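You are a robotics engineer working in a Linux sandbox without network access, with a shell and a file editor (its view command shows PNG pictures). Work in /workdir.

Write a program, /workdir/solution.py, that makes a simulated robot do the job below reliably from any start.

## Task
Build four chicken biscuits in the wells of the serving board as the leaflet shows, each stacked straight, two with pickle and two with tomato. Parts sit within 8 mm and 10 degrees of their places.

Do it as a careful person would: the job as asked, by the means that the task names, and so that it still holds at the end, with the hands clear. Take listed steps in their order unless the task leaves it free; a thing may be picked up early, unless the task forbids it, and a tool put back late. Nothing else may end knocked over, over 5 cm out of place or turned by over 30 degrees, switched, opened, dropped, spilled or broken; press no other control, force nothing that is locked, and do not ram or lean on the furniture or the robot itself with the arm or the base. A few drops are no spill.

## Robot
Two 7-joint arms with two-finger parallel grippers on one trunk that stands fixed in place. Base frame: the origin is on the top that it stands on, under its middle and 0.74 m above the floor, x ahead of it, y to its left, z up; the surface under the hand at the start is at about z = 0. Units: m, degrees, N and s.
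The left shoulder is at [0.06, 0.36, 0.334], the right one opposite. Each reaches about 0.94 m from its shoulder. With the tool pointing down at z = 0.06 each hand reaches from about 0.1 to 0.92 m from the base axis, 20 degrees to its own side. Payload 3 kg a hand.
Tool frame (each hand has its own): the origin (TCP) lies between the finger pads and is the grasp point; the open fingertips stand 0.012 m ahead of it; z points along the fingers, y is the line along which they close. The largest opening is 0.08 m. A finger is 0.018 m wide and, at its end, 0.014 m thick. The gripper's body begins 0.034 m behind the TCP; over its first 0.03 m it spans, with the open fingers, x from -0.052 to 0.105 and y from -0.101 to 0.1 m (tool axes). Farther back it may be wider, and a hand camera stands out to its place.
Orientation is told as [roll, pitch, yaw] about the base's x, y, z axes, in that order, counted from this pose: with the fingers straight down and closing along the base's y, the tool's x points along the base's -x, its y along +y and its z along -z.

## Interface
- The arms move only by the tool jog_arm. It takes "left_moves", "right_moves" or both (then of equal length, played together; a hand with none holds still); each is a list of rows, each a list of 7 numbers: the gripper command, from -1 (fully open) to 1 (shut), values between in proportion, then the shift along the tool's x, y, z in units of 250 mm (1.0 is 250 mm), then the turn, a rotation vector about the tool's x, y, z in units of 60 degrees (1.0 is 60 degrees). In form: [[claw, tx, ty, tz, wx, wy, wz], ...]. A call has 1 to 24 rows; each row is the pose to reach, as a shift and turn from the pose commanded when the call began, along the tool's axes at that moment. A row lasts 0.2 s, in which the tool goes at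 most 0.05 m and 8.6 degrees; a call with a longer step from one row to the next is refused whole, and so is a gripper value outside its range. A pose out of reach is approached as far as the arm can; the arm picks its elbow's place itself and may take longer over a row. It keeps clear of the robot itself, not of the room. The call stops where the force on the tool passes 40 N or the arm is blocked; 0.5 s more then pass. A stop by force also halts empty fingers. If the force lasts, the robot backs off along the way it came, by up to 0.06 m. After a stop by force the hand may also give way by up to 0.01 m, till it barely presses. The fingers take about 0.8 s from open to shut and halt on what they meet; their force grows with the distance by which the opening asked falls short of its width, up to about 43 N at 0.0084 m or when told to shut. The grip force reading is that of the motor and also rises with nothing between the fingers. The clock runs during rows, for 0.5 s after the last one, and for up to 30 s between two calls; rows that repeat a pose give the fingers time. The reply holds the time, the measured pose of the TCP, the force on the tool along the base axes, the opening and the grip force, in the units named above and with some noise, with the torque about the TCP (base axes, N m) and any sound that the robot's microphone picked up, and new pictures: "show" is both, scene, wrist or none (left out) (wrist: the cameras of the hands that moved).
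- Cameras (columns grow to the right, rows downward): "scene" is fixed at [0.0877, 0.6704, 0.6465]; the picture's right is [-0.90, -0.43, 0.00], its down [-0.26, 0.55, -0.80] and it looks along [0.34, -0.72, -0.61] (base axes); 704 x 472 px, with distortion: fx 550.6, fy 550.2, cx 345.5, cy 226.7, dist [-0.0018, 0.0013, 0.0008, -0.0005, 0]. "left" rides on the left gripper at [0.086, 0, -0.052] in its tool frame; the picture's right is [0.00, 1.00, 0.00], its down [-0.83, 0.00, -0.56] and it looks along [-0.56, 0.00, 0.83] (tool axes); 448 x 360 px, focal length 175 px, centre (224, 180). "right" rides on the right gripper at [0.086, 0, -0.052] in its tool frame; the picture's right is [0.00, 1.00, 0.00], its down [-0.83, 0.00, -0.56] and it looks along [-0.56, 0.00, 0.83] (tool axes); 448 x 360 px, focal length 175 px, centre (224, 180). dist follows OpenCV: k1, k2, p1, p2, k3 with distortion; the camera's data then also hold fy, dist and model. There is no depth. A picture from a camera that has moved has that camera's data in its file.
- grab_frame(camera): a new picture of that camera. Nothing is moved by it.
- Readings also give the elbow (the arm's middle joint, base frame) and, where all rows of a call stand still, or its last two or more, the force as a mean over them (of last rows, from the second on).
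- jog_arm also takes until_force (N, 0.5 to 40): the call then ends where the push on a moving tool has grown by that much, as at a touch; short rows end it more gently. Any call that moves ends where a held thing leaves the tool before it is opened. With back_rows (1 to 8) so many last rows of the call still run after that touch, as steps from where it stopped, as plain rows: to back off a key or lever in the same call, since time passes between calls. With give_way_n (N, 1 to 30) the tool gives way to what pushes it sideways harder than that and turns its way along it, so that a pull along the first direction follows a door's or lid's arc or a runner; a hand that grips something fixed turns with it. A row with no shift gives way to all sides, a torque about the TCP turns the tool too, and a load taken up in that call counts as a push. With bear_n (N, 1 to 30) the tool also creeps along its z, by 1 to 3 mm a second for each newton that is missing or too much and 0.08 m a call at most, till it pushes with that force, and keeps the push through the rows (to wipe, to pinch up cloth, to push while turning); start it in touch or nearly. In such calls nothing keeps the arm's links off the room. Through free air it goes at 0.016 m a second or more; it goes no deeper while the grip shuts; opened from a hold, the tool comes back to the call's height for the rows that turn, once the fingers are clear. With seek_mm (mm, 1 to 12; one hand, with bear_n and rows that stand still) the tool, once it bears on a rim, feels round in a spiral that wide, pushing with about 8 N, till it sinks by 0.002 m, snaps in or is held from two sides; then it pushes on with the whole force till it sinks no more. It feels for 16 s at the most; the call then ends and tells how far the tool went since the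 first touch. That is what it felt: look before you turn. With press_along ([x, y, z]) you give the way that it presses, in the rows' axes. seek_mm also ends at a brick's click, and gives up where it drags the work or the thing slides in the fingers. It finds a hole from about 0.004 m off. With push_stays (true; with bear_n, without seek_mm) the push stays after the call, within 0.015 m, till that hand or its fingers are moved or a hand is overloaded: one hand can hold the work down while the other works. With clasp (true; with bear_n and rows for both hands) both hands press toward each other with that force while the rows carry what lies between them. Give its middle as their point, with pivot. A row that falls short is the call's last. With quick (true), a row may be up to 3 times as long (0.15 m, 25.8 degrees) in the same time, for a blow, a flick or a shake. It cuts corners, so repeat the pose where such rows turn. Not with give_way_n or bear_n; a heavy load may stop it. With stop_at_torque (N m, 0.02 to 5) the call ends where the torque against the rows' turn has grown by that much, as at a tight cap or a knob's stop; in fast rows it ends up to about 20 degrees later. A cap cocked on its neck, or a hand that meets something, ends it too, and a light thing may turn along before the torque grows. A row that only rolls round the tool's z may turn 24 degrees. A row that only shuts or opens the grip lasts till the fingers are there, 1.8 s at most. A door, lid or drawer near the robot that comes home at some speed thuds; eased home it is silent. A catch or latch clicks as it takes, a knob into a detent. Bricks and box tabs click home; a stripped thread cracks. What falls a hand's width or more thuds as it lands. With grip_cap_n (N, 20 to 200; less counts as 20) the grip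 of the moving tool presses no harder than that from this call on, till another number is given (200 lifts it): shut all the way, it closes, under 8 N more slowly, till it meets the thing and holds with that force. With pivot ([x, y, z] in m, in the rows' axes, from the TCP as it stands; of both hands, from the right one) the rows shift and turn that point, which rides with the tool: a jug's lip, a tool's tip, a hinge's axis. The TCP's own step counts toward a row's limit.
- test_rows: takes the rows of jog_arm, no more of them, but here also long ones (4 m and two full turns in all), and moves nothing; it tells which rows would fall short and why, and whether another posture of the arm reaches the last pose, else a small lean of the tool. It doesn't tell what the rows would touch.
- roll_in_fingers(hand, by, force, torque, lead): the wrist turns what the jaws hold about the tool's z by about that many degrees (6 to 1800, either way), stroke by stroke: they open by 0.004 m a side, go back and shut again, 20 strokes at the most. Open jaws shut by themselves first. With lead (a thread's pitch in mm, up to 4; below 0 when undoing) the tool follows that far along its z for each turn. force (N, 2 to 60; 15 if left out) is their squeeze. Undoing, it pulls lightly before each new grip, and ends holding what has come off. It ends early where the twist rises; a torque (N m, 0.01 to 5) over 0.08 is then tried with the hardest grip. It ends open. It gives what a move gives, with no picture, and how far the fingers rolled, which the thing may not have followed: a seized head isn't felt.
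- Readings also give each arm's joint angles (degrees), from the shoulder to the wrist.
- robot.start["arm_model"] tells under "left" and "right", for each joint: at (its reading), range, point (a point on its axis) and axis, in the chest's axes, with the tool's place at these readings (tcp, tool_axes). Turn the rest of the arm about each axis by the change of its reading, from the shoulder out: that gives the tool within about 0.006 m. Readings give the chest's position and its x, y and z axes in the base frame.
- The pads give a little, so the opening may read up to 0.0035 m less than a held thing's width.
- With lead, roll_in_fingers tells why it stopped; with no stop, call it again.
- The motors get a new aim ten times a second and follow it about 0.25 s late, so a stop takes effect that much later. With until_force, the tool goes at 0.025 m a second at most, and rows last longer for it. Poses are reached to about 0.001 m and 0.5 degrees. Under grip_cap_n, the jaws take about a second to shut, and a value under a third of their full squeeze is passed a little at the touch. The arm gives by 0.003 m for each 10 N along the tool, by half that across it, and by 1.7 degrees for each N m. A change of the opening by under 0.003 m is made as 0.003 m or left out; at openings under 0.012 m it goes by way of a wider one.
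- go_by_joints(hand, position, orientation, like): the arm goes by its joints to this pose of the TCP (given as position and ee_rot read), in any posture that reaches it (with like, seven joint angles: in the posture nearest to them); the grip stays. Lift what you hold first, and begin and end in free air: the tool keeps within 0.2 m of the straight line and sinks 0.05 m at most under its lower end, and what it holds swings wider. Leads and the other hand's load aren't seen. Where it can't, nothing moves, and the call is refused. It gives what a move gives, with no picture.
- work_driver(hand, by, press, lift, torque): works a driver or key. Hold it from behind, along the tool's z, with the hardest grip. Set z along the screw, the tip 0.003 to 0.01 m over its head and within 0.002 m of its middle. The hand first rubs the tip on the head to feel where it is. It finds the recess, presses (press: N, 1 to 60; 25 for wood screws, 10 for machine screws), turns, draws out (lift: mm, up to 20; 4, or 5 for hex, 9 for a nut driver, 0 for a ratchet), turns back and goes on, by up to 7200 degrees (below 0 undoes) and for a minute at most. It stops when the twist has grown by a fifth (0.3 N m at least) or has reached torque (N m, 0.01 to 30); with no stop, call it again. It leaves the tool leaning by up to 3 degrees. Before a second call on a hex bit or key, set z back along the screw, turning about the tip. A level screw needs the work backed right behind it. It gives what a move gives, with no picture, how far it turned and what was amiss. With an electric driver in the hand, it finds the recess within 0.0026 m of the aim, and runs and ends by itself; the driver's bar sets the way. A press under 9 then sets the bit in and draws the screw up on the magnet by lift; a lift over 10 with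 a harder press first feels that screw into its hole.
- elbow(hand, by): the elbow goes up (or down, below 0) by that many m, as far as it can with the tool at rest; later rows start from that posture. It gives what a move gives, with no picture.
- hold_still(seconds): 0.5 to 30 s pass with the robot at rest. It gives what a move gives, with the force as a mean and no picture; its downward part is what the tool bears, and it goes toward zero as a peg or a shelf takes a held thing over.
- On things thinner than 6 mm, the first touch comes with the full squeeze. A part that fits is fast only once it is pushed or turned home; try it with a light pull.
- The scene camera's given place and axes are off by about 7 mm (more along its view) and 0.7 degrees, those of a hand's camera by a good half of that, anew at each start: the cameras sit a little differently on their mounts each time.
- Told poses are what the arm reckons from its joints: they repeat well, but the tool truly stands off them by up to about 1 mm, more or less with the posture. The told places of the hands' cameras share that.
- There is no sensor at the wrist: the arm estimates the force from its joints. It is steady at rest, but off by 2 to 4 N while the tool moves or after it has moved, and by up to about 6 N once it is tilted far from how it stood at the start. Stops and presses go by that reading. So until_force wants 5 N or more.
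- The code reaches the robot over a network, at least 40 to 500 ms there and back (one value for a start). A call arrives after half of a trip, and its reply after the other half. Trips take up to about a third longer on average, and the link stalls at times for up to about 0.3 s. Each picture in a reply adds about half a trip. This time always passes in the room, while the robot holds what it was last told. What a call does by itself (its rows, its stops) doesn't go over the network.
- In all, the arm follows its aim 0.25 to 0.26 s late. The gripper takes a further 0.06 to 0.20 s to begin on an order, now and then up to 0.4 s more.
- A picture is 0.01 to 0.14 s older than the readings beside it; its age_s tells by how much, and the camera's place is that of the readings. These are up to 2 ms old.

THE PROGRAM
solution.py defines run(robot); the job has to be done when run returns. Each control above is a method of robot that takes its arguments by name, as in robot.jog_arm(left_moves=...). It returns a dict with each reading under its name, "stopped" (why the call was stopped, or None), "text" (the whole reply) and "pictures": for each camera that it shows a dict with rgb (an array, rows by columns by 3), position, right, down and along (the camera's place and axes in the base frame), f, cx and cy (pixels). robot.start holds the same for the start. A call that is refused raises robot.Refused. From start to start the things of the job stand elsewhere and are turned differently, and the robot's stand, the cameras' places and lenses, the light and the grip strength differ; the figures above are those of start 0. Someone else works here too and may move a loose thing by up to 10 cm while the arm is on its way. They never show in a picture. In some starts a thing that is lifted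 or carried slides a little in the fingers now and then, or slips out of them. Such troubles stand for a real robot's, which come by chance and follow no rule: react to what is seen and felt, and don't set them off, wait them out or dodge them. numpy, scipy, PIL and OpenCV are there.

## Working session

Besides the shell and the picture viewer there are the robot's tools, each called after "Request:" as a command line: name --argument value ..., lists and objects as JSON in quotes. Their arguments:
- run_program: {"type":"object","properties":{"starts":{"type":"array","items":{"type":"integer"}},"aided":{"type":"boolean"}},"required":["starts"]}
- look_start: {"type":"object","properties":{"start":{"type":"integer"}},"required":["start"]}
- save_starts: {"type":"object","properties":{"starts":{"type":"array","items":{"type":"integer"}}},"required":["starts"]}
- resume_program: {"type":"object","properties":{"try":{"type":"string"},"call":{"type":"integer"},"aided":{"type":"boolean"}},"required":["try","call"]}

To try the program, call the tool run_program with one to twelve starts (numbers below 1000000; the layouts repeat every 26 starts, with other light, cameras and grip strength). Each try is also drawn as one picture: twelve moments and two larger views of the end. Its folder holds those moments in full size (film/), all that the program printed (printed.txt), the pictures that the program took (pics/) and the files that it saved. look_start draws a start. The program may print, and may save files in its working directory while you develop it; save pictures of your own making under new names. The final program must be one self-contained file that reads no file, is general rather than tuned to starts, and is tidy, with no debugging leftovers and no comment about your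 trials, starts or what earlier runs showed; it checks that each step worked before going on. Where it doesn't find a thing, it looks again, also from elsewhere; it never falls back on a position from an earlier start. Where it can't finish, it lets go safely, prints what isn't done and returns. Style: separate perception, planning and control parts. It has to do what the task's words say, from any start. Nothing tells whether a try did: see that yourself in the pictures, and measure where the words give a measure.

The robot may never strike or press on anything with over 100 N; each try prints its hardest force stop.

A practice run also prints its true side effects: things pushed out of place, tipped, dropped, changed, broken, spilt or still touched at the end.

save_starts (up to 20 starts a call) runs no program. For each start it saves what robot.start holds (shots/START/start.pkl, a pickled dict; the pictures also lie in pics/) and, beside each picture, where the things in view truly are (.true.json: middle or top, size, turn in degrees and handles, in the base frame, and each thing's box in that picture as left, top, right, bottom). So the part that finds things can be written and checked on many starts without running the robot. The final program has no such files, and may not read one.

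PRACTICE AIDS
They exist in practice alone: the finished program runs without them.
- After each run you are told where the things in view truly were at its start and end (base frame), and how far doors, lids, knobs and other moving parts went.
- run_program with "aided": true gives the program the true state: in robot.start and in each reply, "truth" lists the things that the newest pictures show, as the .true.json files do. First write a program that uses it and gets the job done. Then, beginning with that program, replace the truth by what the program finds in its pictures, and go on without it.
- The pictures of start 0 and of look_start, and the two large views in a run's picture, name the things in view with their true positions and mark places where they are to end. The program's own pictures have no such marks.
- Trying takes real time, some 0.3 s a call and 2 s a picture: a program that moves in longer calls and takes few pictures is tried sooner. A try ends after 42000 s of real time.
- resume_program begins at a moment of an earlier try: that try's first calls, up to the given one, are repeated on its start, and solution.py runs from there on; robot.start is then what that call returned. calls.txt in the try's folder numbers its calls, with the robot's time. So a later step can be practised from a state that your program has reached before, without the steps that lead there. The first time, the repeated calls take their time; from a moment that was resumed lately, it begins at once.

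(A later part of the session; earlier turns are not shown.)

Request:
run_program --starts '[1,2,3,4,5,7,8,10,11]' --aided true

```text
start 1: the program ran to its end; ended at 484 s after 388 calls; force stops 0; side effects: none; picture: runs/029_start1/film.png
truly, at the start (base frame, m): serving board middle [0.325, 0.038, 0.009], turned -87.0 degrees; biscuit base middle [0.233, 0.246, 0.012], turned -88.0 degrees; fried chicken round middle [0.206, -0.148, 0.013], turned -59.0 degrees; pickle slice middle [0.207, -0.248, 0.008], turned -28.0 degrees; biscuit crown middle [0.229, 0.346, 0.015], turned 5.0 degrees; biscuit base middle [0.303, 0.249, 0.012], turned -21.0 degrees; fried chicken round middle [0.276, -0.148, 0.013], turned 8.0 degrees; tomato slice middle [0.277, -0.248, 0.008], turned 39.0 degrees; biscuit crown middle [0.299, 0.349, 0.015], turned 72.0 degrees; biscuit base middle [0.373, 0.252, 0.012], turned 46.0 degrees; fried chicken round middle [0.346, -0.148, 0.013], turned 75.0 degrees; tomato slice middle [0.347, -0.248, 0.008], turned 106.0 degrees; biscuit crown middle [0.369, 0.352, 0.015], turned 139.0 degrees; biscuit base middle [0.443, 0.255, 0.012], turned 113.0 degrees; fried chicken round middle [0.416, -0.147, 0.013], turned 142.0 degrees; pickle slice middle [0.417, -0.247, 0.008], turned 173.0 degrees
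truly, at the end (base frame, m): serving board middle [0.325, 0.038, 0.009], turned -87.0 degrees; biscuit base middle [0.239, 0.085, 0.022], turned 125.0 degrees; fried chicken round middle [0.244, -0.016, 0.038], turned 86.0 degrees; biscuit crown middle [0.238, 0.083, 0.066], turned -150.0 degrees; biscuit base middle [0.338, 0.089, 0.022], turned -166.0 degrees; fried chicken round middle [0.343, -0.011, 0.038], turned 144.0 degrees; biscuit crown middle [0.338, 0.09, 0.066], turned -75.0 degrees; biscuit base middle [0.245, -0.016, 0.022], turned 86.0 degrees; fried chicken round middle [0.239, 0.084, 0.038], turned 116.0 degrees; biscuit crown middle [0.244, -0.017, 0.066], turned 179.0 degrees; biscuit base middle [0.343, -0.011, 0.022], turned 114.0 degrees; fried chicken round middle [0.337, 0.089, 0.038], turned 172.0 degrees; biscuit crown middle [0.344, -0.01, 0.066], turned -149.0 degrees; corn cob middle [0.417, -0.367, 0.038], turned 109.0 degrees; corn cob middle [0.417, -0.432, 0.038], turned 150.0 degrees; corn cob middle [0.335, -0.364, 0.038], turned 30.0 degrees

start 2: the program ran to its end; ended at 645 s after 394 calls; force stops 0; side effects: none; picture: runs/029_start2/film.png
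truly, at the start (base frame, m): serving board middle [0.302, -0.042, 0.009], turned -97.0 degrees; biscuit base middle [0.189, 0.149, 0.012], turned -85.0 degrees; fried chicken round middle [0.232, -0.241, 0.013], turned -59.0 degrees; pickle slice middle [0.233, -0.341, 0.008], turned -28.0 degrees; biscuit crown middle [0.18, 0.248, 0.015], turned 8.0 degrees; biscuit base middle [0.258, 0.155, 0.012], turned -18.0 degrees; fried chicken round middle [0.302, -0.24, 0.013], turned 8.0 degrees; tomato slice middle [0.303, -0.34, 0.008], turned 39.0 degrees; biscuit crown middle [0.25, 0.254, 0.015], turned 75.0 degrees; biscuit base middle [0.328, 0.161, 0.012], turned 49.0 degrees; fried chicken round middle [0.372, -0.24, 0.013], turned 75.0 degrees; tomato slice middle [0.373, -0.34, 0.008], turned 106.0 degrees; biscuit crown middle [0.32, 0.26, 0.015], turned 142.0 degrees; biscuit base middle [0.398, 0.167, 0.012], turned 116.0 degrees; fried chicken round middle [0.442, -0.239, 0.013], turned 142.0 degrees; pickle slice middle [0.443, -0.339, 0.008], turned 173.0 degrees
truly, at the end (base frame, m): serving board middle [0.302, -0.042, 0.009], turned -97.0 degrees; biscuit base middle [0.223, 0.018, 0.022], turned 123.0 degrees; fried chicken round middle [0.212, -0.082, 0.038], turned 87.0 degrees; pickle slice middle [0.311, -0.093, 0.051], turned -174.0 degrees; biscuit crown middle [0.221, 0.019, 0.066], turned -149.0 degrees; biscuit base middle [0.323, 0.005, 0.022], turned -152.0 degrees; fried chicken round middle [0.308, -0.095, 0.038], turned 142.0 degrees; tomato slice middle [0.21, -0.081, 0.051], turned 165.0 degrees; biscuit crown middle [0.322, 0.006, 0.066], turned -66.0 degrees; biscuit base middle [0.212, -0.081, 0.022], turned 79.0 degrees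; fried chicken round middle [0.224, 0.018, 0.038], turned 116.0 degrees; tomato slice middle [0.322, 0.005, 0.051], turned 167.0 degrees; biscuit crown middle [0.211, -0.08, 0.066], turned -7.0 degrees; biscuit base middle [0.309, -0.094, 0.022], turned 136.0 degrees; fried chicken round middle [0.321, 0.005, 0.038], turned 143.0 degrees; pickle slice middle [0.223, 0.018, 0.051], turned -177.0 degrees

start 3: the program ran to its end; ended at 504 s after 405 calls; force stops 0; side effects: none; picture: runs/029_start3/film.png
truly, at the start (base frame, m): serving board middle [0.361, -0.048, 0.009], turned -96.0 degrees; biscuit base middle [0.191, 0.214, 0.012], turned -108.0 degrees; fried chicken round middle [0.251, -0.243, 0.013], turned -58.0 degrees; pickle slice middle [0.253, -0.343, 0.008], turned -27.0 degrees; biscuit crown middle [0.222, 0.309, 0.015], turned -15.0 degrees; biscuit base middle [0.258, 0.192, 0.012], turned -41.0 degrees; fried chicken round middle [0.321, -0.241, 0.013], turned 9.0 degrees; tomato slice middle [0.323, -0.341, 0.008], turned 40.0 degrees; biscuit crown middle [0.289, 0.287, 0.015], turned 52.0 degrees; biscuit base middle [0.324, 0.17, 0.012], turned 26.0 degrees; fried chicken round middle [0.391, -0.239, 0.013], turned 76.0 degrees; tomato slice middle [0.393, -0.339, 0.008], turned 107.0 degrees; biscuit crown middle [0.355, 0.265, 0.015], turned 119.0 degrees; biscuit base middle [0.391, 0.149, 0.012], turned 93.0 degrees; fried chicken round middle [0.461, -0.237, 0.013], turned 143.0 degrees; pickle slice middle [0.463, -0.337, 0.008], turned 174.0 degrees
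truly, at the end (base frame, m): serving board middle [0.361, -0.048, 0.009], turned -96.0 degrees; biscuit base middle [0.28, 0.01, 0.022], turned 120.0 degrees; fried chicken round middle [0.27, -0.089, 0.038], turned 91.0 degrees; pickle slice middle [0.37, -0.1, 0.051], turned 109.0 degrees; biscuit crown middle [0.281, 0.01, 0.066], turned 153.0 degrees; biscuit base middle [0.382, 0.0, 0.022], turned -160.0 degrees; fried chicken round middle [0.371, -0.1, 0.038], turned 155.0 degrees; biscuit crown middle [0.38, 0.001, 0.066], turned -70.0 degrees; biscuit base middle [0.271, -0.09, 0.022], turned 6.0 degrees; fried chicken round middle [0.281, 0.009, 0.038], turned 74.0 degrees; biscuit crown middle [0.272, -0.09, 0.066], turned 100.0 degrees; biscuit base middle [0.371, -0.1, 0.022], turned 83.0 degrees; fried chicken round middle [0.379, 0.0, 0.038], turned 144.0 degrees; biscuit crown middle [0.37, -0.1, 0.066], turned 176.0 degrees; corn cob middle [0.417, -0.464, 0.038], turned 110.0 degrees; corn cob middle [0.335, -0.464, 0.038], turned 30.0 degrees

start 4: the program ran to its end; ended at 595 s after 428 calls; force stops 0; side effects: none; picture: runs/029_start4/film.png
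truly, at the start (base frame, m): serving board middle [0.322, 0.045, 0.009], turned -91.0 degrees; biscuit base middle [0.206, 0.297, 0.012], turned -92.0 degrees; fried chicken round middle [0.237, -0.138, 0.013], turned -57.0 degrees; pickle slice middle [0.241, -0.238, 0.008], turned -26.0 degrees; biscuit crown middle [0.209, 0.397, 0.015], turned 1.0 degrees; biscuit base middle [0.276, 0.295, 0.012], turned -25.0 degrees; fried chicken round middle [0.307, -0.135, 0.013], turned 10.0 degrees; tomato slice middle [0.311, -0.235, 0.008], turned 41.0 degrees; biscuit crown middle [0.279, 0.395, 0.015], turned 68.0 degrees; biscuit base middle [0.346, 0.293, 0.012], turned 42.0 degrees; fried chicken round middle [0.377, -0.133, 0.013], turned 77.0 degrees; tomato slice middle [0.381, -0.233, 0.008], turned 108.0 degrees; biscuit crown middle [0.349, 0.393, 0.015], turned 135.0 degrees; biscuit base middle [0.416, 0.29, 0.012], turned 109.0 degrees; fried chicken round middle [0.447, -0.131, 0.013], turned 144.0 degrees; pickle slice middle [0.45, -0.231, 0.008], turned 175.0 degrees
truly, at the end (base frame, m): serving board middle [0.322, 0.045, 0.009], turned -91.0 degrees; biscuit base middle [0.238, 0.096, 0.022], turned 122.0 degrees; fried chicken round middle [0.238, -0.004, 0.038], turned 92.0 degrees; biscuit crown middle [0.238, 0.096, 0.066], turned 160.0 degrees; biscuit base middle [0.338, 0.094, 0.022], turned -169.0 degrees; fried chicken round middle [0.337, -0.006, 0.038], turned 50.0 degrees; tomato slice middle [0.236, -0.004, 0.051], turned 164.0 degrees; biscuit crown middle [0.337, 0.093, 0.066], turned -151.0 degrees; biscuit base middle [0.236, -0.004, 0.022], turned -104.0 degrees; fried chicken round middle [0.239, 0.097, 0.038], turned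 117.0 degrees; tomato slice middle [0.337, 0.094, 0.051], turned 128.0 degrees; biscuit crown middle [0.235, -0.005, 0.066], turned -81.0 degrees; biscuit base middle [0.336, -0.007, 0.022], turned 79.0 degrees; fried chicken round middle [0.339, 0.094, 0.038], turned 143.0 degrees; pickle slice middle [0.239, 0.096, 0.051], turned 174.0 degrees; biscuit crown middle [0.336, -0.006, 0.066], turned -158.0 degrees

start 5: the program ran to its end; ended at 726 s after 515 calls; force stops 0; side effects: none; picture: runs/029_start5/film.png
truly, at the start (base frame, m): serving board middle [0.282, 0.069, 0.009], turned -92.0 degrees; biscuit base middle [0.19, 0.298, 0.012], turned -93.0 degrees; fried chicken round middle [0.15, -0.129, 0.013], turned -62.0 degrees; pickle slice middle [0.145, -0.229, 0.008], turned -31.0 degrees; biscuit crown middle [0.195, 0.398, 0.015], turned 0.0 degrees; biscuit base middle [0.26, 0.295, 0.012], turned -26.0 degrees; fried chicken round middle [0.22, -0.133, 0.013], turned 5.0 degrees; tomato slice middle [0.215, -0.233, 0.008], turned 36.0 degrees; biscuit crown middle [0.265, 0.394, 0.015], turned 67.0 degrees; biscuit base middle [0.33, 0.291, 0.012], turned 41.0 degrees; fried chicken round middle [0.29, -0.137, 0.013], turned 72.0 degrees; tomato slice middle [0.285, -0.237, 0.008], turned 103.0 degrees; biscuit crown middle [0.335, 0.391, 0.015], turned 134.0 degrees; biscuit base middle [0.4, 0.287, 0.012], turned 108.0 degrees; fried chicken round middle [0.36, -0.14, 0.013], turned 139.0 degrees; pickle slice middle [0.355, -0.24, 0.008], turned 170.0 degrees
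truly, at the end (base frame, m): serving board middle [0.282, 0.069, 0.009], turned -92.0 degrees; biscuit base middle [0.2, 0.123, 0.022], turned 17.0 degrees; fried chicken round middle [0.197, 0.023, 0.038], turned 165.0 degrees; biscuit crown middle [0.199, 0.123, 0.066], turned 80.0 degrees; biscuit base middle [0.301, 0.119, 0.022], turned -168.0 degrees; fried chicken round middle [0.296, 0.019, 0.038], turned 135.0 degrees; tomato slice middle [0.196, 0.023, 0.051], turned -158.0 degrees; biscuit crown middle [0.3, 0.118, 0.066], turned -153.0 degrees; biscuit base middle [0.196, 0.021, 0.022], turned -150.0 degrees; fried chicken round middle [0.199, 0.124, 0.038], turned 77.0 degrees; biscuit crown middle [0.196, 0.021, 0.066], turned -127.0 degrees; biscuit base middle [0.296, 0.018, 0.022], turned 138.0 degrees; fried chicken round middle [0.3, 0.119, 0.038], turned 169.0 degrees; biscuit crown middle [0.296, 0.017, 0.066], turned -130.0 degrees; corn cob middle [0.417, -0.364, 0.038], turned 110.0 degrees; corn cob middle [0.417, -0.432, 0.038], turned 150.0 degrees

start 7: the program ran to its end; ended at 531 s after 369 calls; force stops 0; side effects: none; picture: runs/029_start7/film.png
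truly, at the start (base frame, m): serving board middle [0.319, -0.03, 0.009], turned -92.0 degrees; biscuit base middle [0.22, 0.153, 0.012], turned -92.0 degrees; fried chicken round middle [0.216, -0.24, 0.013], turned -53.0 degrees; pickle slice middle [0.227, -0.339, 0.008], turned -22.0 degrees; biscuit crown middle [0.223, 0.253, 0.015], turned 1.0 degrees; biscuit base middle [0.29, 0.151, 0.012], turned -25.0 degrees; fried chicken round middle [0.285, -0.232, 0.013], turned 14.0 degrees; tomato slice middle [0.297, -0.332, 0.008], turned 45.0 degrees; biscuit crown middle [0.293, 0.251, 0.015], turned 68.0 degrees; biscuit base middle [0.36, 0.149, 0.012], turned 42.0 degrees; fried chicken round middle [0.355, -0.224, 0.013], turned 81.0 degrees; tomato slice middle [0.366, -0.324, 0.008], turned 112.0 degrees; biscuit crown middle [0.363, 0.249, 0.015], turned 135.0 degrees; biscuit base middle [0.43, 0.147, 0.012], turned 109.0 degrees; fried chicken round middle [0.425, -0.217, 0.013], turned 148.0 degrees; pickle slice middle [0.436, -0.316, 0.008], turned 179.0 degrees
truly, at the end (base frame, m): serving board middle [0.319, -0.03, 0.009], turned -92.0 degrees; biscuit base middle [0.236, 0.022, 0.022], turned 121.0 degrees; fried chicken round middle [0.233, -0.078, 0.038], turned 90.0 degrees; pickle slice middle [0.333, -0.081, 0.051], turned -178.0 degrees; biscuit crown middle [0.236, 0.023, 0.066], turned -146.0 degrees; biscuit base middle [0.336, 0.019, 0.022], turned -65.0 degrees; fried chicken round middle [0.332, -0.081, 0.038], turned 145.0 degrees; tomato slice middle [0.233, -0.078, 0.051], turned 169.0 degrees; biscuit crown middle [0.337, 0.018, 0.066], turned -77.0 degrees; biscuit base middle [0.232, -0.078, 0.022], turned 3.0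 degrees; fried chicken round middle [0.236, 0.022, 0.038], turned 111.0 degrees; tomato slice middle [0.336, 0.019, 0.051], turned 132.0 degrees; biscuit crown middle [0.232, -0.077, 0.066], turned 176.0 degrees; biscuit base middle [0.333, -0.081, 0.022], turned 109.0 degrees; fried chicken round middle [0.336, 0.02, 0.038], turned 169.0 degrees; pickle slice middle [0.236, 0.023, 0.051], turned 179.0 degrees

start 8: the program ran to its end; ended at 558 s after 416 calls; force stops 0; side effects: none; picture: runs/029_start8/film.png
truly, at the start (base frame, m): serving board middle [0.312, 0.069, 0.009], turned -92.0 degrees; biscuit base middle [0.211, 0.259, 0.012], turned -81.0 degrees; fried chicken round middle [0.24, -0.142, 0.013], turned -54.0 degrees; pickle slice middle [0.248, -0.242, 0.008], turned -23.0 degrees; biscuit crown middle [0.195, 0.358, 0.015], turned 12.0 degrees; biscuit base middle [0.28, 0.271, 0.012], turned -14.0 degrees; fried chicken round middle [0.31, -0.136, 0.013], turned 13.0 degrees; tomato slice middle [0.318, -0.236, 0.008], turned 44.0 degrees; biscuit crown middle [0.264, 0.37, 0.015], turned 79.0 degrees; biscuit base middle [0.349, 0.282, 0.012], turned 53.0 degrees; fried chicken round middle [0.379, -0.131, 0.013], turned 80.0 degrees; tomato slice middle [0.387, -0.23, 0.008], turned 111.0 degrees; biscuit crown middle [0.333, 0.381, 0.015], turned 146.0 degrees; biscuit base middle [0.418, 0.294, 0.012], turned 120.0 degrees; fried chicken round middle [0.449, -0.125, 0.013], turned 147.0 degrees; pickle slice middle [0.457, -0.225, 0.008], turned 178.0 degrees
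truly, at the end (base frame, m): serving board middle [0.312, 0.069, 0.009], turned -92.0 degrees; biscuit base middle [0.23, 0.122, 0.022], turned 123.0 degrees; fried chicken round middle [0.227, 0.022, 0.038], turned 85.0 degrees; biscuit crown middle [0.229, 0.122, 0.066], turned -157.0 degrees; biscuit base middle [0.329, 0.118, 0.022], turned -162.0 degrees; fried chicken round middle [0.327, 0.018, 0.038], turned 53.0 degrees; biscuit crown middle [0.329, 0.118, 0.066], turned -73.0 degrees; biscuit base middle [0.226, 0.021, 0.022], turned -102.0 degrees; fried chicken round middle [0.23, 0.121, 0.038], turned 122.0 degrees; biscuit crown middle [0.225, 0.021, 0.066], turned -8.0 degrees; biscuit base middle [0.325, 0.018, 0.022], turned 141.0 degrees; fried chicken round middle [0.33, 0.117, 0.038], turned 146.0 degrees; biscuit crown middle [0.324, 0.018, 0.066], turned -127.0 degrees; corn cob middle [0.417, -0.364, 0.038], turned 110.0 degrees; corn cob middle [0.417, -0.432, 0.038], turned 150.0 degrees; corn cob middle [0.335, -0.364, 0.038], turned 30.0 degrees

start 10: the program ran to its end; ended at 516 s after 402 calls; force stops 0; side effects: none; picture: runs/029_start10/film.png
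truly, at the start (base frame, m): serving board middle [0.352, 0.05, 0.009], turned -88.0 degrees; biscuit base middle [0.188, 0.264, 0.012], turned -97.0 degrees; fried chicken round middle [0.217, -0.138, 0.013], turned -56.0 degrees; pickle slice middle [0.221, -0.238, 0.008], turned -25.0 degrees; biscuit crown middle [0.2, 0.363, 0.015], turned -4.0 degrees; biscuit base middle [0.258, 0.256, 0.012], turned -30.0 degrees; fried chicken round middle [0.287, -0.135, 0.013], turned 11.0 degrees; tomato slice middle [0.291, -0.235, 0.008], turned 42.0 degrees; biscuit crown middle [0.27, 0.355, 0.015], turned 63.0 degrees; biscuit base middle [0.327, 0.247, 0.012], turned 37.0 degrees; fried chicken round middle [0.357, -0.132, 0.013], turned 78.0 degrees; tomato slice middle [0.361, -0.232, 0.008], turned 109.0 degrees; biscuit crown middle [0.339, 0.346, 0.015], turned 130.0 degrees; biscuit base middle [0.396, 0.239, 0.012], turned 104.0 degrees; fried chicken round middle [0.426, -0.129, 0.013], turned 145.0 degrees; pickle slice middle [0.431, -0.228, 0.008], turned 176.0 degrees
truly, at the end (base frame, m): serving board middle [0.352, 0.05, 0.009], turned -88.0 degrees; biscuit base middle [0.266, 0.097, 0.022], turned 120.0 degrees; fried chicken round middle [0.267, -0.002, 0.038], turned 88.0 degrees; biscuit crown middle [0.267, 0.097, 0.066], turned -150.0 degrees; biscuit base middle [0.368, 0.099, 0.022], turned -162.0 degrees; fried chicken round middle [0.369, 0.0, 0.038], turned 50.0 degrees; tomato slice middle [0.268, -0.003, 0.051], turned -167.0 degrees; biscuit crown middle [0.366, 0.1, 0.066], turned -145.0 degrees; biscuit base middle [0.271, -0.003, 0.022], turned -100.0 degrees; fried chicken round middle [0.267, 0.098, 0.038], turned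 117.0 degrees; tomato slice middle [0.366, 0.1, 0.051], turned 79.0 degrees; biscuit crown middle [0.267, -0.002, 0.066], turned -77.0 degrees; biscuit base middle [0.369, 0.0, 0.022], turned 84.0 degrees; fried chicken round middle [0.365, 0.1, 0.038], turned 146.0 degrees; pickle slice middle [0.266, 0.097, 0.051], turned 175.0 degrees; biscuit crown middle [0.367, 0.0, 0.066], turned 177.0 degrees

start 11: the program ran to its end; ended at 331 s after 214 calls; force stops 0; side effects: none; picture: runs/029_start11/film.png
truly, at the start (base frame, m): serving board middle [0.331, 0.057, 0.009], turned -89.0 degrees; biscuit base middle [0.181, 0.31, 0.012], turned -97.0 degrees; fried chicken round middle [0.213, -0.133, 0.013], turned -61.0 degrees; pickle slice middle [0.209, -0.233, 0.008], turned -30.0 degrees; biscuit crown middle [0.193, 0.409, 0.015], turned -4.0 degrees; biscuit base middle [0.251, 0.302, 0.012], turned -30.0 degrees; fried chicken round middle [0.282, -0.136, 0.013], turned 6.0 degrees; tomato slice middle [0.279, -0.236, 0.008], turned 37.0 degrees; biscuit crown middle [0.262, 0.401, 0.015], turned 63.0 degrees; biscuit base middle [0.32, 0.294, 0.012], turned 37.0 degrees; fried chicken round middle [0.352, -0.139, 0.013], turned 73.0 degrees; tomato slice middle [0.349, -0.239, 0.008], turned 104.0 degrees; biscuit crown middle [0.332, 0.393, 0.015], turned 130.0 degrees; biscuit base middle [0.39, 0.286, 0.012], turned 104.0 degrees; fried chicken round middle [0.422, -0.142, 0.013], turned 140.0 degrees; pickle slice middle [0.418, -0.241, 0.008], turned 171.0 degrees
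truly, at the end (base frame, m): serving board middle [0.331, 0.057, 0.009], turned -89.0 degrees; biscuit base middle [0.247, 0.106, 0.022], turned 176.0 degrees; fried chicken round middle [0.213, -0.133, 0.013], turned -61.0 degrees; pickle slice middle [0.209, -0.233, 0.008], turned -30.0 degrees; biscuit crown middle [0.193, 0.409, 0.015], turned -4.0 degrees; biscuit base middle [0.348, 0.108, 0.022], turned -163.0 degrees; fried chicken round middle [0.282, -0.136, 0.013], turned 6.0 degrees; tomato slice middle [0.279, -0.236, 0.008], turned 37.0 degrees; biscuit crown middle [0.262, 0.401, 0.015], turned 63.0 degrees; biscuit base middle [0.248, 0.006, 0.022], turned -99.0 degrees; fried chicken round middle [0.352, -0.139, 0.013], turned 73.0 degrees; tomato slice middle [0.349, -0.239, 0.008], turned 104.0 degrees; biscuit crown middle [0.332, 0.393, 0.015], turned 130.0 degrees; biscuit base middle [0.35, 0.008, 0.022], turned 83.0 degrees; fried chicken round middle [0.422, -0.142, 0.013], turned 140.0 degrees; pickle slice middle [0.418, -0.241, 0.008], turned 171.0 degrees
```

```bash
cd /workdir; python tmp/res.py 029
```

```text
029_start1 t 482 placed 15 max 2.3 tilt 0 placings 16 board err 1.0 slid ['379:crown x-5 z0 t0']
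      TROUBLE 283 a biscuit crown is not where it should be
029_start10 t 512 placed 15 max 3.1 tilt 0 placings 16 board err 0.8 slid []
      TROUBLE 353 a biscuit crown is not where it should be
029_start11 t 330 placed 4 max 3.2 tilt 0 placings 5 board err 2.4 slid ['61: base x-3 z1 t0', '160: base x-4 z0 t1']
      UNCONFIRMED 1
      !! call 40  move<set_down<place<~place<bring t 75.5  4 : the held thing left the tool [] [0.3488, 0.0082, 0.0319] [-3.0, -0.9, -0.9] 3.4
      UNCONFIRMED 0
      stacks [(0, []), (1, 0.1), (0, []), (1, 1.1)] UNSEEN 2
      !! call 133  move<pick<bring<build<do t 213.8 None [('left hand ', "row 4 (row 4: the arm would meet the robot's body; short by 0.007 m and 0.0 degrees)")] [0.1882, 0.303
      stacks [(1, 1.3), (1, 1.7), (1, 1.0), (1, 1.1)] UNSEEN 1
      stacks [(1, 1.3), (1, 1.7), (1, 1.0), (1, 1.1)] UNSEEN 1
      TROUBLE 170 a stack is not as it was left
      stacks [(1, 3.6), (1, 1.7), (1, 3.5), (1, 1.1)] UNSEEN 2
      SystemExit: missing
029_start2 t 640 placed 15 max 3.2 tilt 0 placings 16 board err 1.4 slid ['376:crown x-3 z-0 t0']
029_start3 t 501 placed 15 max 2.2 tilt 0 placings 16 board err 1.1 slid []
      TROUBLE 134 a chicken round is not where it should be
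029_start4 t 592 placed 15 max 1.9 tilt 0 placings 16 board err 0.9 slid []
      stacks [(1, 1.1), (1, 1.0), (1, 0.9), (1, 0.3)] UNSEEN 2
      TROUBLE 382 a biscuit crown slipped out of the fingers
029_start5 t 723 placed 15 max 2.3 tilt 0 placings 16 board err 1.5 slid ['341:slice x-5 z-1 t0']
      UNCONFIRMED 0
      TROUBLE 217 a chicken round is not where it should be
      !! call 438  move<pick<bring<build<do t 618.6  2 : the arm was blocked (arm near the robot's body) [] [0.2512, 0.3965, 0.0579] [-0.8, 0.0, -0.6] 0.1
      TROUBLE 438 the left hand was  2 : the arm was blocked (arm near the robot's body); the commanded pose is now the measured one
      !! call 464  move<pick<bring<build<do t 657.6  1 : the arm was blocked (arm near the robot's body) [] [0.2511, 0.3956, 0.0582] [-0.7, -0.6, -0.8] 0.1
      TROUBLE 464 the left hand was  1 : the arm was blocked (arm near the robot's body); the commanded pose is now the measured one
029_start7 t 526 placed 15 max 1.9 tilt 0 placings 16 board err 1.1 slid []
      UNCONFIRMED 0
029_start8 t 555 placed 15 max 1.9 tilt 0 placings 16 board err 0.6 slid ['154:round x-3 z-0 t0']
```

```bash
cd /workdir && ls && cat mk.sh && wc -l src/* && cat src/a_common.py src/b_percept.py
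```

```text
__pycache__
mk.sh
pics
runs
shots
solution.py
src
start0
tmp
cd /workdir; if [ "$1" = final ]; then cat src/[a-e]_*.py > solution.py; else cat src/[a-e]_*.py src/z_dev.py > solution.py; fi; python -m py_compile solution.py && wc -l solution.py
  114 src/a_common.py
  378 src/b_percept.py
  268 src/c_plan.py
  120 src/d_control.py
  369 src/e_job.py
   72 src/z_dev.py
 1321 total
"""Builds four chicken biscuits in the wells of the serving board, layer by layer as the leaflet shows.

The left hand brings the biscuit halves from its tray, the right hand the chicken and the slices.
All lengths are in metres and in the base frame, all angles in degrees unless they are named otherwise.
"""
from collections import namedtuple
from dataclasses import dataclass, field
from itertools import combinations, islice, product

import cv2
import numpy as np
from scipy import ndimage
from scipy.optimize import least_squares
from scipy.spatial.transform import Rotation

# ======================================================================================================
# The things of the job
# ======================================================================================================


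@dataclass(frozen=True)
class Kind:
    name: str
    hand: str
    diameter: float
    height: float
    grasp_height: float     # of the TCP over the part's underside
    pre_gap: float          # the jaws first close to the diameter plus this
    profile: tuple          # (radius, height) of the rings that make up its outline, lowest first
    hue: tuple              # of its top face
    saturation: tuple


BASE = Kind('biscuit base', 'left', 0.054, 0.016, 0.017, 0.0014,
            ((0.026, 0.001), (0.027, 0.013), (0.0255, 0.016)), (33, 55), (0.11, 0.42))
CROWN = Kind('biscuit crown', 'left', 0.054, 0.022, 0.018, 0.0014,
             ((0.0265, 0.001), (0.027, 0.013), (0.024, 0.018), (0.016, 0.0212)), (21, 34), (0.50, 1.1))
CHICKEN = Kind('chicken round', 'right', 0.055, 0.017, 0.016, 0.0014,
               ((0.024, 0.002), (0.027, 0.009), (0.025, 0.0143), (0.018, 0.017)), (9, 22), (0.35, 1.1))
TOMATO = Kind('tomato slice', 'right', 0.048, 0.008, 0.0146, 0.001,
              ((0.0235, 0.0005), (0.024, 0.004), (0.0235, 0.008)), (-20, 10), (0.15, 1.1))
PICKLE = Kind('pickle slice', 'right', 0.042, 0.008, 0.0146, 0.0007,
              ((0.0205, 0.0005), (0.021, 0.004), (0.0205, 0.008)), (56, 100), (0.075, 1.1))
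KINDS = (BASE, CHICKEN, TOMATO, PICKLE, CROWN)

TRAY_FLOOR = 0.004
TRAY_RIM = 0.013
TRAY_HALF_SIZE = np.array([0.147, 0.104])
TRAY_RIM_WIDTH = 0.008
COB_TOP = 0.075
BOARD_TOP = 0.017
WELL_FLOOR = 0.014
# The board's own frame lies in the middle of its square, with x along the handle.
BOARD_OUTLINE = np.array([(-0.1, -0.1), (0.1, -0.1), (0.1, -0.02), (0.17, -0.02),
                          (0.17, 0.02), (0.1, 0.02), (0.1, 0.1), (-0.1, 0.1)])
WELLS = np.array([(0.05, 0.05), (0.05, -0.05), (-0.05, 0.05), (-0.05, -0.05)])
WELL_SLICES = (TOMATO, PICKLE, PICKLE, TOMATO)

UP = np.array([0.0, 0.0, 1.0])
FINGERS_DOWN = np.diag([-1.0, 1.0, -1.0])

Pose = namedtuple('Pose', 'position axes')


def heading(degrees):
    return np.array([np.cos(np.radians(degrees)), np.sin(np.radians(degrees))])


def bearing(vector):
    return float(np.degrees(np.arctan2(vector[1], vector[0])))


def wrapped(degrees):
    return (degrees + 180.0) % 360.0 - 180.0


def distance(a, b):
    """Seen from above."""
    return float(np.hypot(a[0] - b[0], a[1] - b[1]))


def at_height(xy, z):
    xy = np.asarray(xy, float)[..., :2]
    return np.concatenate([xy, np.broadcast_to(z, xy.shape[:-1])[..., None]], axis=-1)


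def circle(count):
    return heading(np.arange(count) * 360.0 / count).T


def tilted(points, normal):
    """The points, turned as a level thing is turned when its top comes to face this way."""
    axis = np.cross(UP, normal)
    return Rotation.from_rotvec(axis / np.sinc(np.arccos(min(normal[2], 1.0)) / np.pi)).apply(points)


@dataclass(frozen=True)
class Frame:
    """Where a flat thing lies on the table."""
    x: float
    y: float
    yaw: float

    @property
    def turn(self):
        return np.array([heading(self.yaw), heading(self.yaw + 90.0)])

    def to_base(self, points):
        return np.asarray(points) @ self.turn + (self.x, self.y)

    def to_own(self, points):
        return (np.asarray(points)[..., :2] - (self.x, self.y)) @ self.turn.T


# ======================================================================================================
# Perception
# ======================================================================================================

GRID = 0.002                # cell size of the top views in which parts are sought
RING_POINTS = 48
TRAY_BRIGHTNESS = 175       # pictures are scaled so that the trays come out this bright

Sighting = namedtuple('Sighting', 'kind foot quality view')


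@dataclass
class Mount:
    """How a hand camera differs from what is told: shift and turn in its own axes, and colour gains."""
    shift: np.ndarray = field(default_factory=lambda: np.zeros(3))
    turn: np.ndarray = field(default_factory=lambda: np.zeros(3))
    gains: np.ndarray = field(default_factory=lambda: np.ones(3))

    def balance_white(self, pictures):
        """Takes the trays, the brightest nearly grey things in view, as the standard of white."""
        pixels = np.concatenate([cv2.blur(p['rgb'], (5, 5))[:230:3, ::3].reshape(-1, 3) for p in pictures]) + 1.0
        pixels = pixels[pixels.max(axis=1) < 250]
        grey = pixels[:, 2] >= np.percentile(pixels[:, 2], 88)
        for _ in range(3):
            self.gains = np.median(pixels[grey, 1:2] / pixels[grey], axis=0)
            tint = np.ptp(np.log(pixels * self.gains), axis=1)
            grey = (tint < 0.09) & (pixels[:, 1] > np.median(pixels[:, 1]))
        self.gains *= TRAY_BRIGHTNESS / np.median(pixels[grey, 1])


class View:
    """A picture of a hand camera, with the pose and the opening that the hand had."""

    def __init__(self, picture, mount, tool, opening):
        self.picture, self.mount, self.tool, self.opening = picture, mount, tool, opening
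        rgb = cv2.GaussianBlur((picture['rgb'] * mount.gains / 255.0).astype(np.float32), (0, 0), 0.7)
        self.lab = cv2.cvtColor(np.clip(rgb, 0, 1), cv2.COLOR_RGB2Lab) * np.float32([0.6, 1, 1])
        smooth = cv2.GaussianBlur(rgb, (0, 0), 0.8)
        self.value = smooth.max(axis=2)
        self.saturation = 1 - smooth.min(axis=2) / (self.value + 0.004)
        red, green, blue = cv2.split(smooth ** 2)       # in linear light, glare leaves the hue alone
        self.hue = np.degrees(np.arctan2(np.sqrt(3) * (green - blue), 2 * red - green - blue)).astype(np.float32)
        self.clear = self._past_fingers()

    @property
    def camera(self):
        told = np.array([self.picture[key] for key in ('right', 'down', 'along')])
        return Pose(self.picture['position'] + self.mount.shift @ told,
                    Rotation.from_rotvec(self.mount.turn).as_matrix() @ told)

    def project(self, points):
        camera = self.camera
        local = (points - camera.position) @ camera.axes.T
        return local[..., :2] / np.maximum(local[..., 2:], 1e-3) * self.picture['f'] + (
            self.picture['cx'], self.picture['cy'])

    def hull(self, points):
        return cv2.convexHull(np.round(np.clip(self.project(points), -4000, 4000)).astype(np.int32))

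    def _past_fingers(self):
        clear = np.ones(self.hue.shape, np.float32)
        clear[312:] = 0
        pad = [(x, y, z) for x in (-0.010, 0.010) for y in (0.0, 0.015) for z in (-0.012, 0.012)]
        link = [(x, y, z) for x in (-0.010, 0.016) for y, z in ((0.004, -0.012), (0.008, -0.045), (0.035, -0.030))]
        for side in (-1, 1):
            finger = (np.array(pad + link) + (0, self.opening / 2, 0)) * (1, side, 1)
            cv2.fillConvexPoly(clear, self.hull(self.tool.position + finger @ self.tool.axes.T), 0)
        return cv2.erode(clear, np.ones((5, 5), np.uint8), borderValue=0)

    def hide(self, points):
        """Marks what lies behind this convex body as unseen."""
        cv2.fillConvexPoly(self.clear, self.hull(points), 0)

    def colour_match(self, kind):
        return ramps(self.hue, kind.hue, 2.5) * ramps(self.saturation, kind.saturation, 0.04)


def ramps(values, limits, softness):
    """1 well inside the limits, 0 well outside."""
    margin = np.minimum(values - limits[0], limits[1] - values)
    return np.clip(0.5 + margin / (2 * softness), 0, 1).astype(np.float32)


def sample(image, pixels):
    pixels = np.clip(pixels, -100, 2000).astype(np.float32)
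    return cv2.remap(image, pixels[..., 0], pixels[..., 1], cv2.INTER_LINEAR, borderValue=0)


def grid_round(centre, reach, cell):
    steps = np.arange(-np.ceil(reach / cell), np.ceil(reach / cell) + 1) * cell
    return np.stack(np.meshgrid(centre[0] + steps, centre[1] + steps, indexing='ij'), axis=-1)


def body_points(kind, foot, normal=UP):
    rings = [at_height(circle(RING_POINTS) * radius, height) for radius, height in kind.profile]
    return foot + tilted(np.concatenate(rings), normal)


def silhouette(view, kind, foot, normal=UP):
    """Points on a part's outline, their outward normals in the picture, and which lie on its lowest ring."""
    points = body_points(kind, foot, normal)
    order = cv2.convexHull(view.project(points).astype(np.float32), returnPoints=False).ravel()
    points = points[order]
    pixels = view.project(points)
    along = np.roll(pixels, -1, axis=0) - np.roll(pixels, 1, axis=0)
    normals = along[:, ::-1] * (1, -1) / (np.linalg.norm(along, axis=1, keepdims=True) + 1e-9)
    normals *= np.sign(np.sum(normals * (pixels - pixels.mean(0)), axis=1, keepdims=True))
    return points, normals, order < RING_POINTS


def cross_sections(view, image, pixels, normals, half_length):
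    """The image along each normal, at half-pixel steps, and whether nothing hides the middle of each."""
    offsets = np.arange(-half_length, half_length + 0.01, 0.5)
    lines = pixels[:, None] + normals[:, None] * offsets[:, None]
    seen = sample(view.clear, lines[:, np.abs(offsets) <= 2]).min(axis=1) > 0.99
    return offsets, sample(image, lines), seen


def strongest_near(offsets, response, expected, window):
    """For each cross-section the place and the height of the peak that lies near the expected place."""
    near = np.abs(offsets - expected[:, None]) <= np.reshape(window, (-1, 1))
    near[:, [0, -1]] = False
    index = np.clip(np.argmax(np.where(near, response, -np.inf), axis=1), 1, len(offsets) - 2)
    before, peak, after = (response[np.arange(len(index)), index + step] for step in (-1, 0, 1))
    is_peak = (peak >= before) & (peak >= after)
    shift = 0.25 * (after - before) / np.maximum(2 * peak - before - after, 1e-6)
    return offsets[index] + np.where(is_peak, shift, 0), np.where(is_peak, peak, 0)


def robust_solve(jacobian, measured, weights, start, scale):
    solution = np.array(start, float)
    for _ in range(6):
        trust = weights / (1 + ((measured - jacobian @ solution) / scale) ** 2)
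        normal = jacobian.T @ (jacobian * trust[:, None])
        solution = np.linalg.solve(normal + 1e-3 * np.eye(len(solution)), jacobian.T @ (trust * measured))
    return solution


def fit_outline(view, kind, foot, reach=0.004, directions=np.eye(3)[:2], foot_trust=0.25, normal=UP):
    """Shifts a part along the directions till its outline lies on colour edges. Gives a Sighting or None.

    The edge at the foot of a lying part counts for little, since its shadow begins there."""
    quality = 0.0
    for search in (reach, 0.001):
        points, normals, at_foot = silhouette(view, kind, foot, normal)
        trust = np.where(at_foot, foot_trust, 1.0)
        pixels = view.project(points)
        jacobian = np.stack([np.sum((view.project(points + 1e-3 * d) - pixels) * normals, axis=1) / 1e-3
                             for d in directions], axis=1)
        per_mm = view.picture['f'] / np.linalg.norm(foot - view.camera.position) / 1000
        half_length = np.ceil(np.linalg.norm(jacobian, axis=1).max() * search * 1.5 + 2.5 * per_mm + 3)
        offsets, colours, seen = cross_sections(view, view.lab, pixels, normals, min(half_length, 60))
        if np.sum(trust * seen) < 0.5 * np.sum(trust):
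            return None
        jacobian, trust = jacobian[seen], trust[seen]
        edge = np.linalg.norm(ndimage.gaussian_filter1d(colours[seen], 1.2, axis=1, order=1), axis=2) * 2
        shifts = np.array(list(product(np.arange(-search, search + 1e-5, 0.0005), repeat=len(directions))))
        index = np.clip(np.round((shifts @ jacobian.T - offsets[0]) * 2).astype(int), 0, len(offsets) - 1)
        blurred = ndimage.gaussian_filter1d(np.sqrt(edge), max(1.0, 1.5 * per_mm), axis=1)
        shift = shifts[np.argmax(blurred[np.arange(len(trust)), index] @ trust)]
        measured, strength = strongest_near(offsets, edge, jacobian @ shift, 1.0 + 2.0 * per_mm)
        found = np.clip(strength / 2.5, 0, 1)
        shift = robust_solve(jacobian, measured, trust * found, shift, 0.4 + 1.0 * per_mm)
        misfit = (measured - jacobian @ shift) / (0.7 + 1.8 * per_mm)
        inner, outer = (colours[seen][np.arange(len(trust)), np.searchsorted(offsets[1:], measured + gap)]
                        for gap in (-1.5 - 1.5 * per_mm, 1.5 + 1.5 * per_mm))
        contrast = np.clip(np.linalg.norm(inner - outer, axis=1) / 9.0, 0, 1)
        quality = float(np.sum(trust * (found > 0) * contrast * np.exp(-misfit ** 2)) / np.sum(trust))
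        foot = foot + shift @ directions
    return Sighting(kind, foot, quality, view)


def face_match(view, kind, foot, normal=UP):
    """The share of a part's top face that has the colour of its kind."""
    spots = np.concatenate([circle(12) * kind.diameter * share for share in (0.12, 0.25, 0.37)])
    pixels = view.project(foot + tilted(at_height(spots, kind.height), normal))[None]
    seen = sample(view.clear, pixels) > 0.99
    return float(np.sum(sample(view.colour_match(kind), pixels) * seen) / max(seen.sum(), 18))


def disc_kernel(radius):
    cells = grid_round((0, 0), radius, GRID)
    kernel = (np.linalg.norm(cells, axis=-1) <= radius).astype(np.float32)
    return kernel / kernel.sum()


def find_parts(view, kind, floor, centre, reach):
    """All parts of a kind that lie flat at this height within reach of the centre, best first."""
    radius = kind.diameter / 2
    cells = grid_round(centre, reach + radius + 0.01, GRID)
    pixels = view.project(at_height(cells, floor + kind.profile[-2][1]))
    seen = (sample(view.clear, pixels) > 0.99).astype(np.float32)
    face = disc_kernel(0.8 * radius)
    share_seen = cv2.filter2D(seen, -1, face)
    filled = cv2.filter2D(sample(view.colour_match(kind), pixels) * seen, -1, face) / np.maximum(share_seen, 0.6)

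    lab = sample(view.lab, pixels)
    contrast, count = np.zeros_like(seen), np.zeros_like(seen)
    for way in circle(24):
        inner, outer = (tuple(-np.round(way * (radius + gap) / GRID).astype(int)) for gap in (-0.004, 0.004))
        both = np.roll(seen, inner, (0, 1)) * np.roll(seen, outer, (0, 1))
        step = np.linalg.norm(np.roll(lab, inner, (0, 1)) - np.roll(lab, outer, (0, 1)), axis=-1)
        contrast += both * np.minimum(step / 10.0, 1)
        count += both
    score = cv2.GaussianBlur(filled * contrast / np.maximum(count, 14), (0, 0), 1.0)
    score[np.linalg.norm(cells - centre[:2], axis=-1) > reach] = 0

    peaks = np.argwhere((score > 0.55) & (score == ndimage.maximum_filter(score, int(radius / GRID) | 1)))
    fits = [fit_outline(view, kind, at_height(cells[i, j], floor)) for i, j in peaks]
    sightings = []
    for fit in sorted((f for f in fits if f and f.quality > 0.5), key=lambda f: -f.quality):
        if all(distance(fit.foot, other.foot) > radius for other in sightings):
            sightings.append(fit)
    return sightings


def find_held(view, kind, foot, normal):
    """The Sighting of a held part, which may have slid along the jaws. None if they hold nothing."""
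    along_jaws = np.cross(view.tool.axes[:, 1], normal)
    fit = fit_outline(view, kind, foot, 0.010, along_jaws[None], foot_trust=1.0, normal=normal)
    return fit if fit and fit.quality > 0.5 else None


def meeting_point(sightings):
    """The foot on which sightings from different places agree best, and the worst miss."""
    lift = UP * sightings[0].kind.profile[-2][1]
    cameras = np.array([s.view.camera.position for s in sightings])
    rays = np.array([s.foot + lift for s in sightings]) - cameras
    rays /= np.linalg.norm(rays, axis=1, keepdims=True)
    across = np.eye(3) - rays[:, :, None] * rays[:, None, :]
    point = np.linalg.lstsq(across.sum(axis=0), np.einsum('nij,nj->i', across, cameras), rcond=None)[0]
    return point - lift, np.linalg.norm(np.einsum('nij,nj->ni', across, point - cameras), axis=1).max()


def locate_parts(views, kind, centre, reach):
    """The feet of all parts of a kind that at least two of the views show, at any height, best first."""
    sightings = [s for view in views for floor in (TRAY_FLOOR, 0.035)
                 for s in find_parts(view, kind, floor, centre, reach)]
    guesses = []
    for first, second in combinations(sightings, 2):
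        if first.view is not second.view:
            foot, miss = meeting_point([first, second])
            if miss < 0.003 and -0.008 < foot[2] < 0.075 and all(np.linalg.norm(foot - g) > 0.006 for g in guesses):
                guesses.append(foot)
    rated = []
    for guess in guesses:
        fits = [fit for fit in (fit_outline(view, kind, guess, 0.002) for view in views)
                if fit and fit.quality > 0.5 and face_match(fit.view, kind, fit.foot) > 0.5]
        if len(fits) > 1 and np.linalg.norm(meeting_point(fits)[0] - guess) < 0.012:
            rated.append((sum(fit.quality for fit in fits), meeting_point(fits)[0]))
    feet = []
    for _, foot in sorted(rated, key=lambda pair: -pair[0]):
        if all(distance(foot, other) > kind.diameter / 3 for other in feet):
            feet.append(foot)
    return feet


def group_sightings(sightings):
    """One list for each part."""
    tracks = []
    for sighting in sightings:
        track = next((t for t in tracks if t[0].kind is sighting.kind and distance(t[0].foot, sighting.foot) < 0.025), None)
        if track:
            track.append(sighting)
        else:
            tracks.append([sighting])
    return tracks


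def calibrate_mount(mount, tracks):
    """Adjusts the mount till the sightings of each part, taken from different poses, agree.

    Gives the disagreement that is left, in pixels."""
    middles = [[s.foot + UP * s.kind.profile[-2][1] for s in track] for track in tracks]
    pixels = [[s.view.project(m) for s, m in zip(track, points)] for track, points in zip(tracks, middles)]
    start = np.array([np.mean(points, axis=0) for points in middles])

    def residuals(unknowns):
        mount.shift, mount.turn = unknowns[:3] / 1000, np.radians(unknowns[3:6])
        places = start + at_height(unknowns[6:].reshape(-1, 2) / 1000, 0.0)
        errors = [s.view.project(place) - pixel for track, seen, place in zip(tracks, pixels, places)
                  for s, pixel in zip(track, seen)]
        return np.concatenate(errors + [unknowns[:3] * 0.06, unknowns[3:6] * 0.8])

    guess = np.concatenate([mount.shift * 1000, np.degrees(mount.turn), np.zeros(2 * len(tracks))])
    best = least_squares(residuals, guess, loss='cauchy', f_scale=0.7)
    return float(np.median(np.abs(residuals(best.x)[:-6])))


def board_likeness(view):
    """The board's wood is redder than the table's."""
    return ramps(view.hue, (4, 24), 4.5) * ramps(view.saturation, (0.15, 2), 0.04) * 2 - 1


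def tray_likeness(view):
    return ramps(view.saturation, (-1, 0.18), 0.08) * 2 - 1


Slab = namedtuple('Slab', 'outline top likeness')       # likeness: +1 on the thing, -1 beside it
BOARD = Slab(BOARD_OUTLINE, BOARD_TOP, board_likeness)
TRAY = Slab(TRAY_HALF_SIZE * [(-1, -1), (1, -1), (1, 1), (-1, 1)], TRAY_RIM, tray_likeness)


def points_along(outline):
    """Points on the straight stretches of an outline, with their outward normals."""
    points, normals = [], []
    for first, last in zip(outline, np.roll(outline, -1, axis=0)):
        length = np.linalg.norm(last - first)
        for gone in np.arange(0.012, length - 0.010, 0.006):
            points.append(first + (last - first) * gone / length)
            normals.append((last - first)[::-1] * (1, -1) / length)
    return np.array(points), np.array(normals)


def fit_slab(view, slab, frame):
    """Shifts and turns the board or a tray till its outline lies on its edge. Gives the frame and the quality."""
    rim, outward = points_along(slab.outline)
    likeness = slab.likeness(view)
    quality = 0.0
    for search in (0.008, 0.004, 0.002):
        flat, ways = frame.to_base(rim), outward @ frame.turn
        side_in_view = np.sum((view.camera.position[:2] - flat) * ways, axis=1) > 0
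        points = at_height(flat, np.where(side_in_view, 0.0, slab.top))
        pixels = view.project(points)
        along = view.project(points + at_height(ways[:, ::-1] * (-1e-3, 1e-3), 0.0)) - pixels
        across = (view.project(points + at_height(ways * 1e-3, 0.0)) - pixels) / 1e-3
        normals = along[:, ::-1] * (1, -1) / (np.linalg.norm(along, axis=1, keepdims=True) + 1e-9)
        gain = np.sum(normals * across, axis=1)
        normals, gain = normals * np.sign(gain)[:, None], np.abs(gain) + 1e-6
        offsets, sections, seen = cross_sections(view, likeness, pixels, normals, 24)
        fall = ndimage.gaussian_filter1d(sections, 2.5, axis=1, order=1) * -2
        measured, strength = strongest_near(offsets, fall, np.zeros(len(rim)), 1.5 + gain * search)
        found = seen * (strength > 0.18)
        lever = rim[:, 0] * outward[:, 1] - rim[:, 1] * outward[:, 0]
        jacobian = np.column_stack([ways, lever / 0.1])
        weights = found * np.where(side_in_view, 0.5, 1.0)
        if np.linalg.eigvalsh(jacobian.T @ (jacobian * weights[:, None]))[0] < 3:
            return frame, 0.0
        step = robust_solve(jacobian, measured / gain, weights, np.zeros(3), search / 3)
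        frame = Frame(frame.x + step[0], frame.y + step[1], frame.yaw + np.degrees(step[2] / 0.1))
        quality = float(np.sum(found * (np.abs(measured / gain - jacobian @ step) < 0.0025)) / seen.sum())
    return frame, quality


def find_slab(view, slab, centre, reach, last_seen=None):
    """Seeks the board or a tray at any turn within reach of the centre. Gives its Frame or None.

    Where the view leaves the turn in doubt, the one nearest to that last seen wins."""
    cell, half = 0.005, 0.2
    cells = grid_round(centre, reach + half, cell)
    pixels = view.project(at_height(cells, 0.012))
    likeness = sample(slab.likeness(view), pixels) * (sample(view.clear, pixels) > 0.99)
    size = len(grid_round((0, 0), half, cell))
    band = np.ones((7, 7), np.uint8)
    best_score, best = -np.inf, None
    for yaw in range(0, 360, 3):
        corners = Frame(0.0, 0.0, yaw).to_base(slab.outline)[:, ::-1] / cell + size // 2
        shape = cv2.fillPoly(np.zeros((size, size), np.float32), [np.round(corners * 16).astype(np.int32)], 1, shift=4)
        template = 2 * shape - cv2.dilate(shape, band) - 0.8 * cv2.erode(shape, band)
        scores = cv2.matchTemplate(likeness, template, cv2.TM_CCORR)
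        if last_seen and abs(wrapped(yaw - last_seen.yaw)) < 45:
            scores += 80
        i, j = np.unravel_index(np.argmax(scores), scores.shape)
        if scores[i, j] > best_score:
            best_score, best = scores[i, j], Frame(*cells[i + size // 2, j + size // 2], wrapped(yaw))
    frame, quality = fit_slab(view, slab, best)
    return frame if quality > 0.55 else None


def find_cobs(view, centre, reach):
    """Points on the table over which something yellow stands as tall as a corn cob."""
    yellow = ramps(view.hue, (36, 54), 2.0) * ramps(view.saturation, (0.5, 2), 0.05)
    yellow = cv2.morphologyEx(yellow, cv2.MORPH_CLOSE, np.ones((9, 9), np.uint8))
    cells = grid_round(centre, reach, 0.005)
    column = np.min([sample(yellow, view.project(at_height(cells, z))) for z in (0.015, 0.03, 0.045)], axis=0)
    return cells[cv2.morphologyEx(column, cv2.MORPH_OPEN, np.ones((3, 3), np.uint8)) > 0.5]
```

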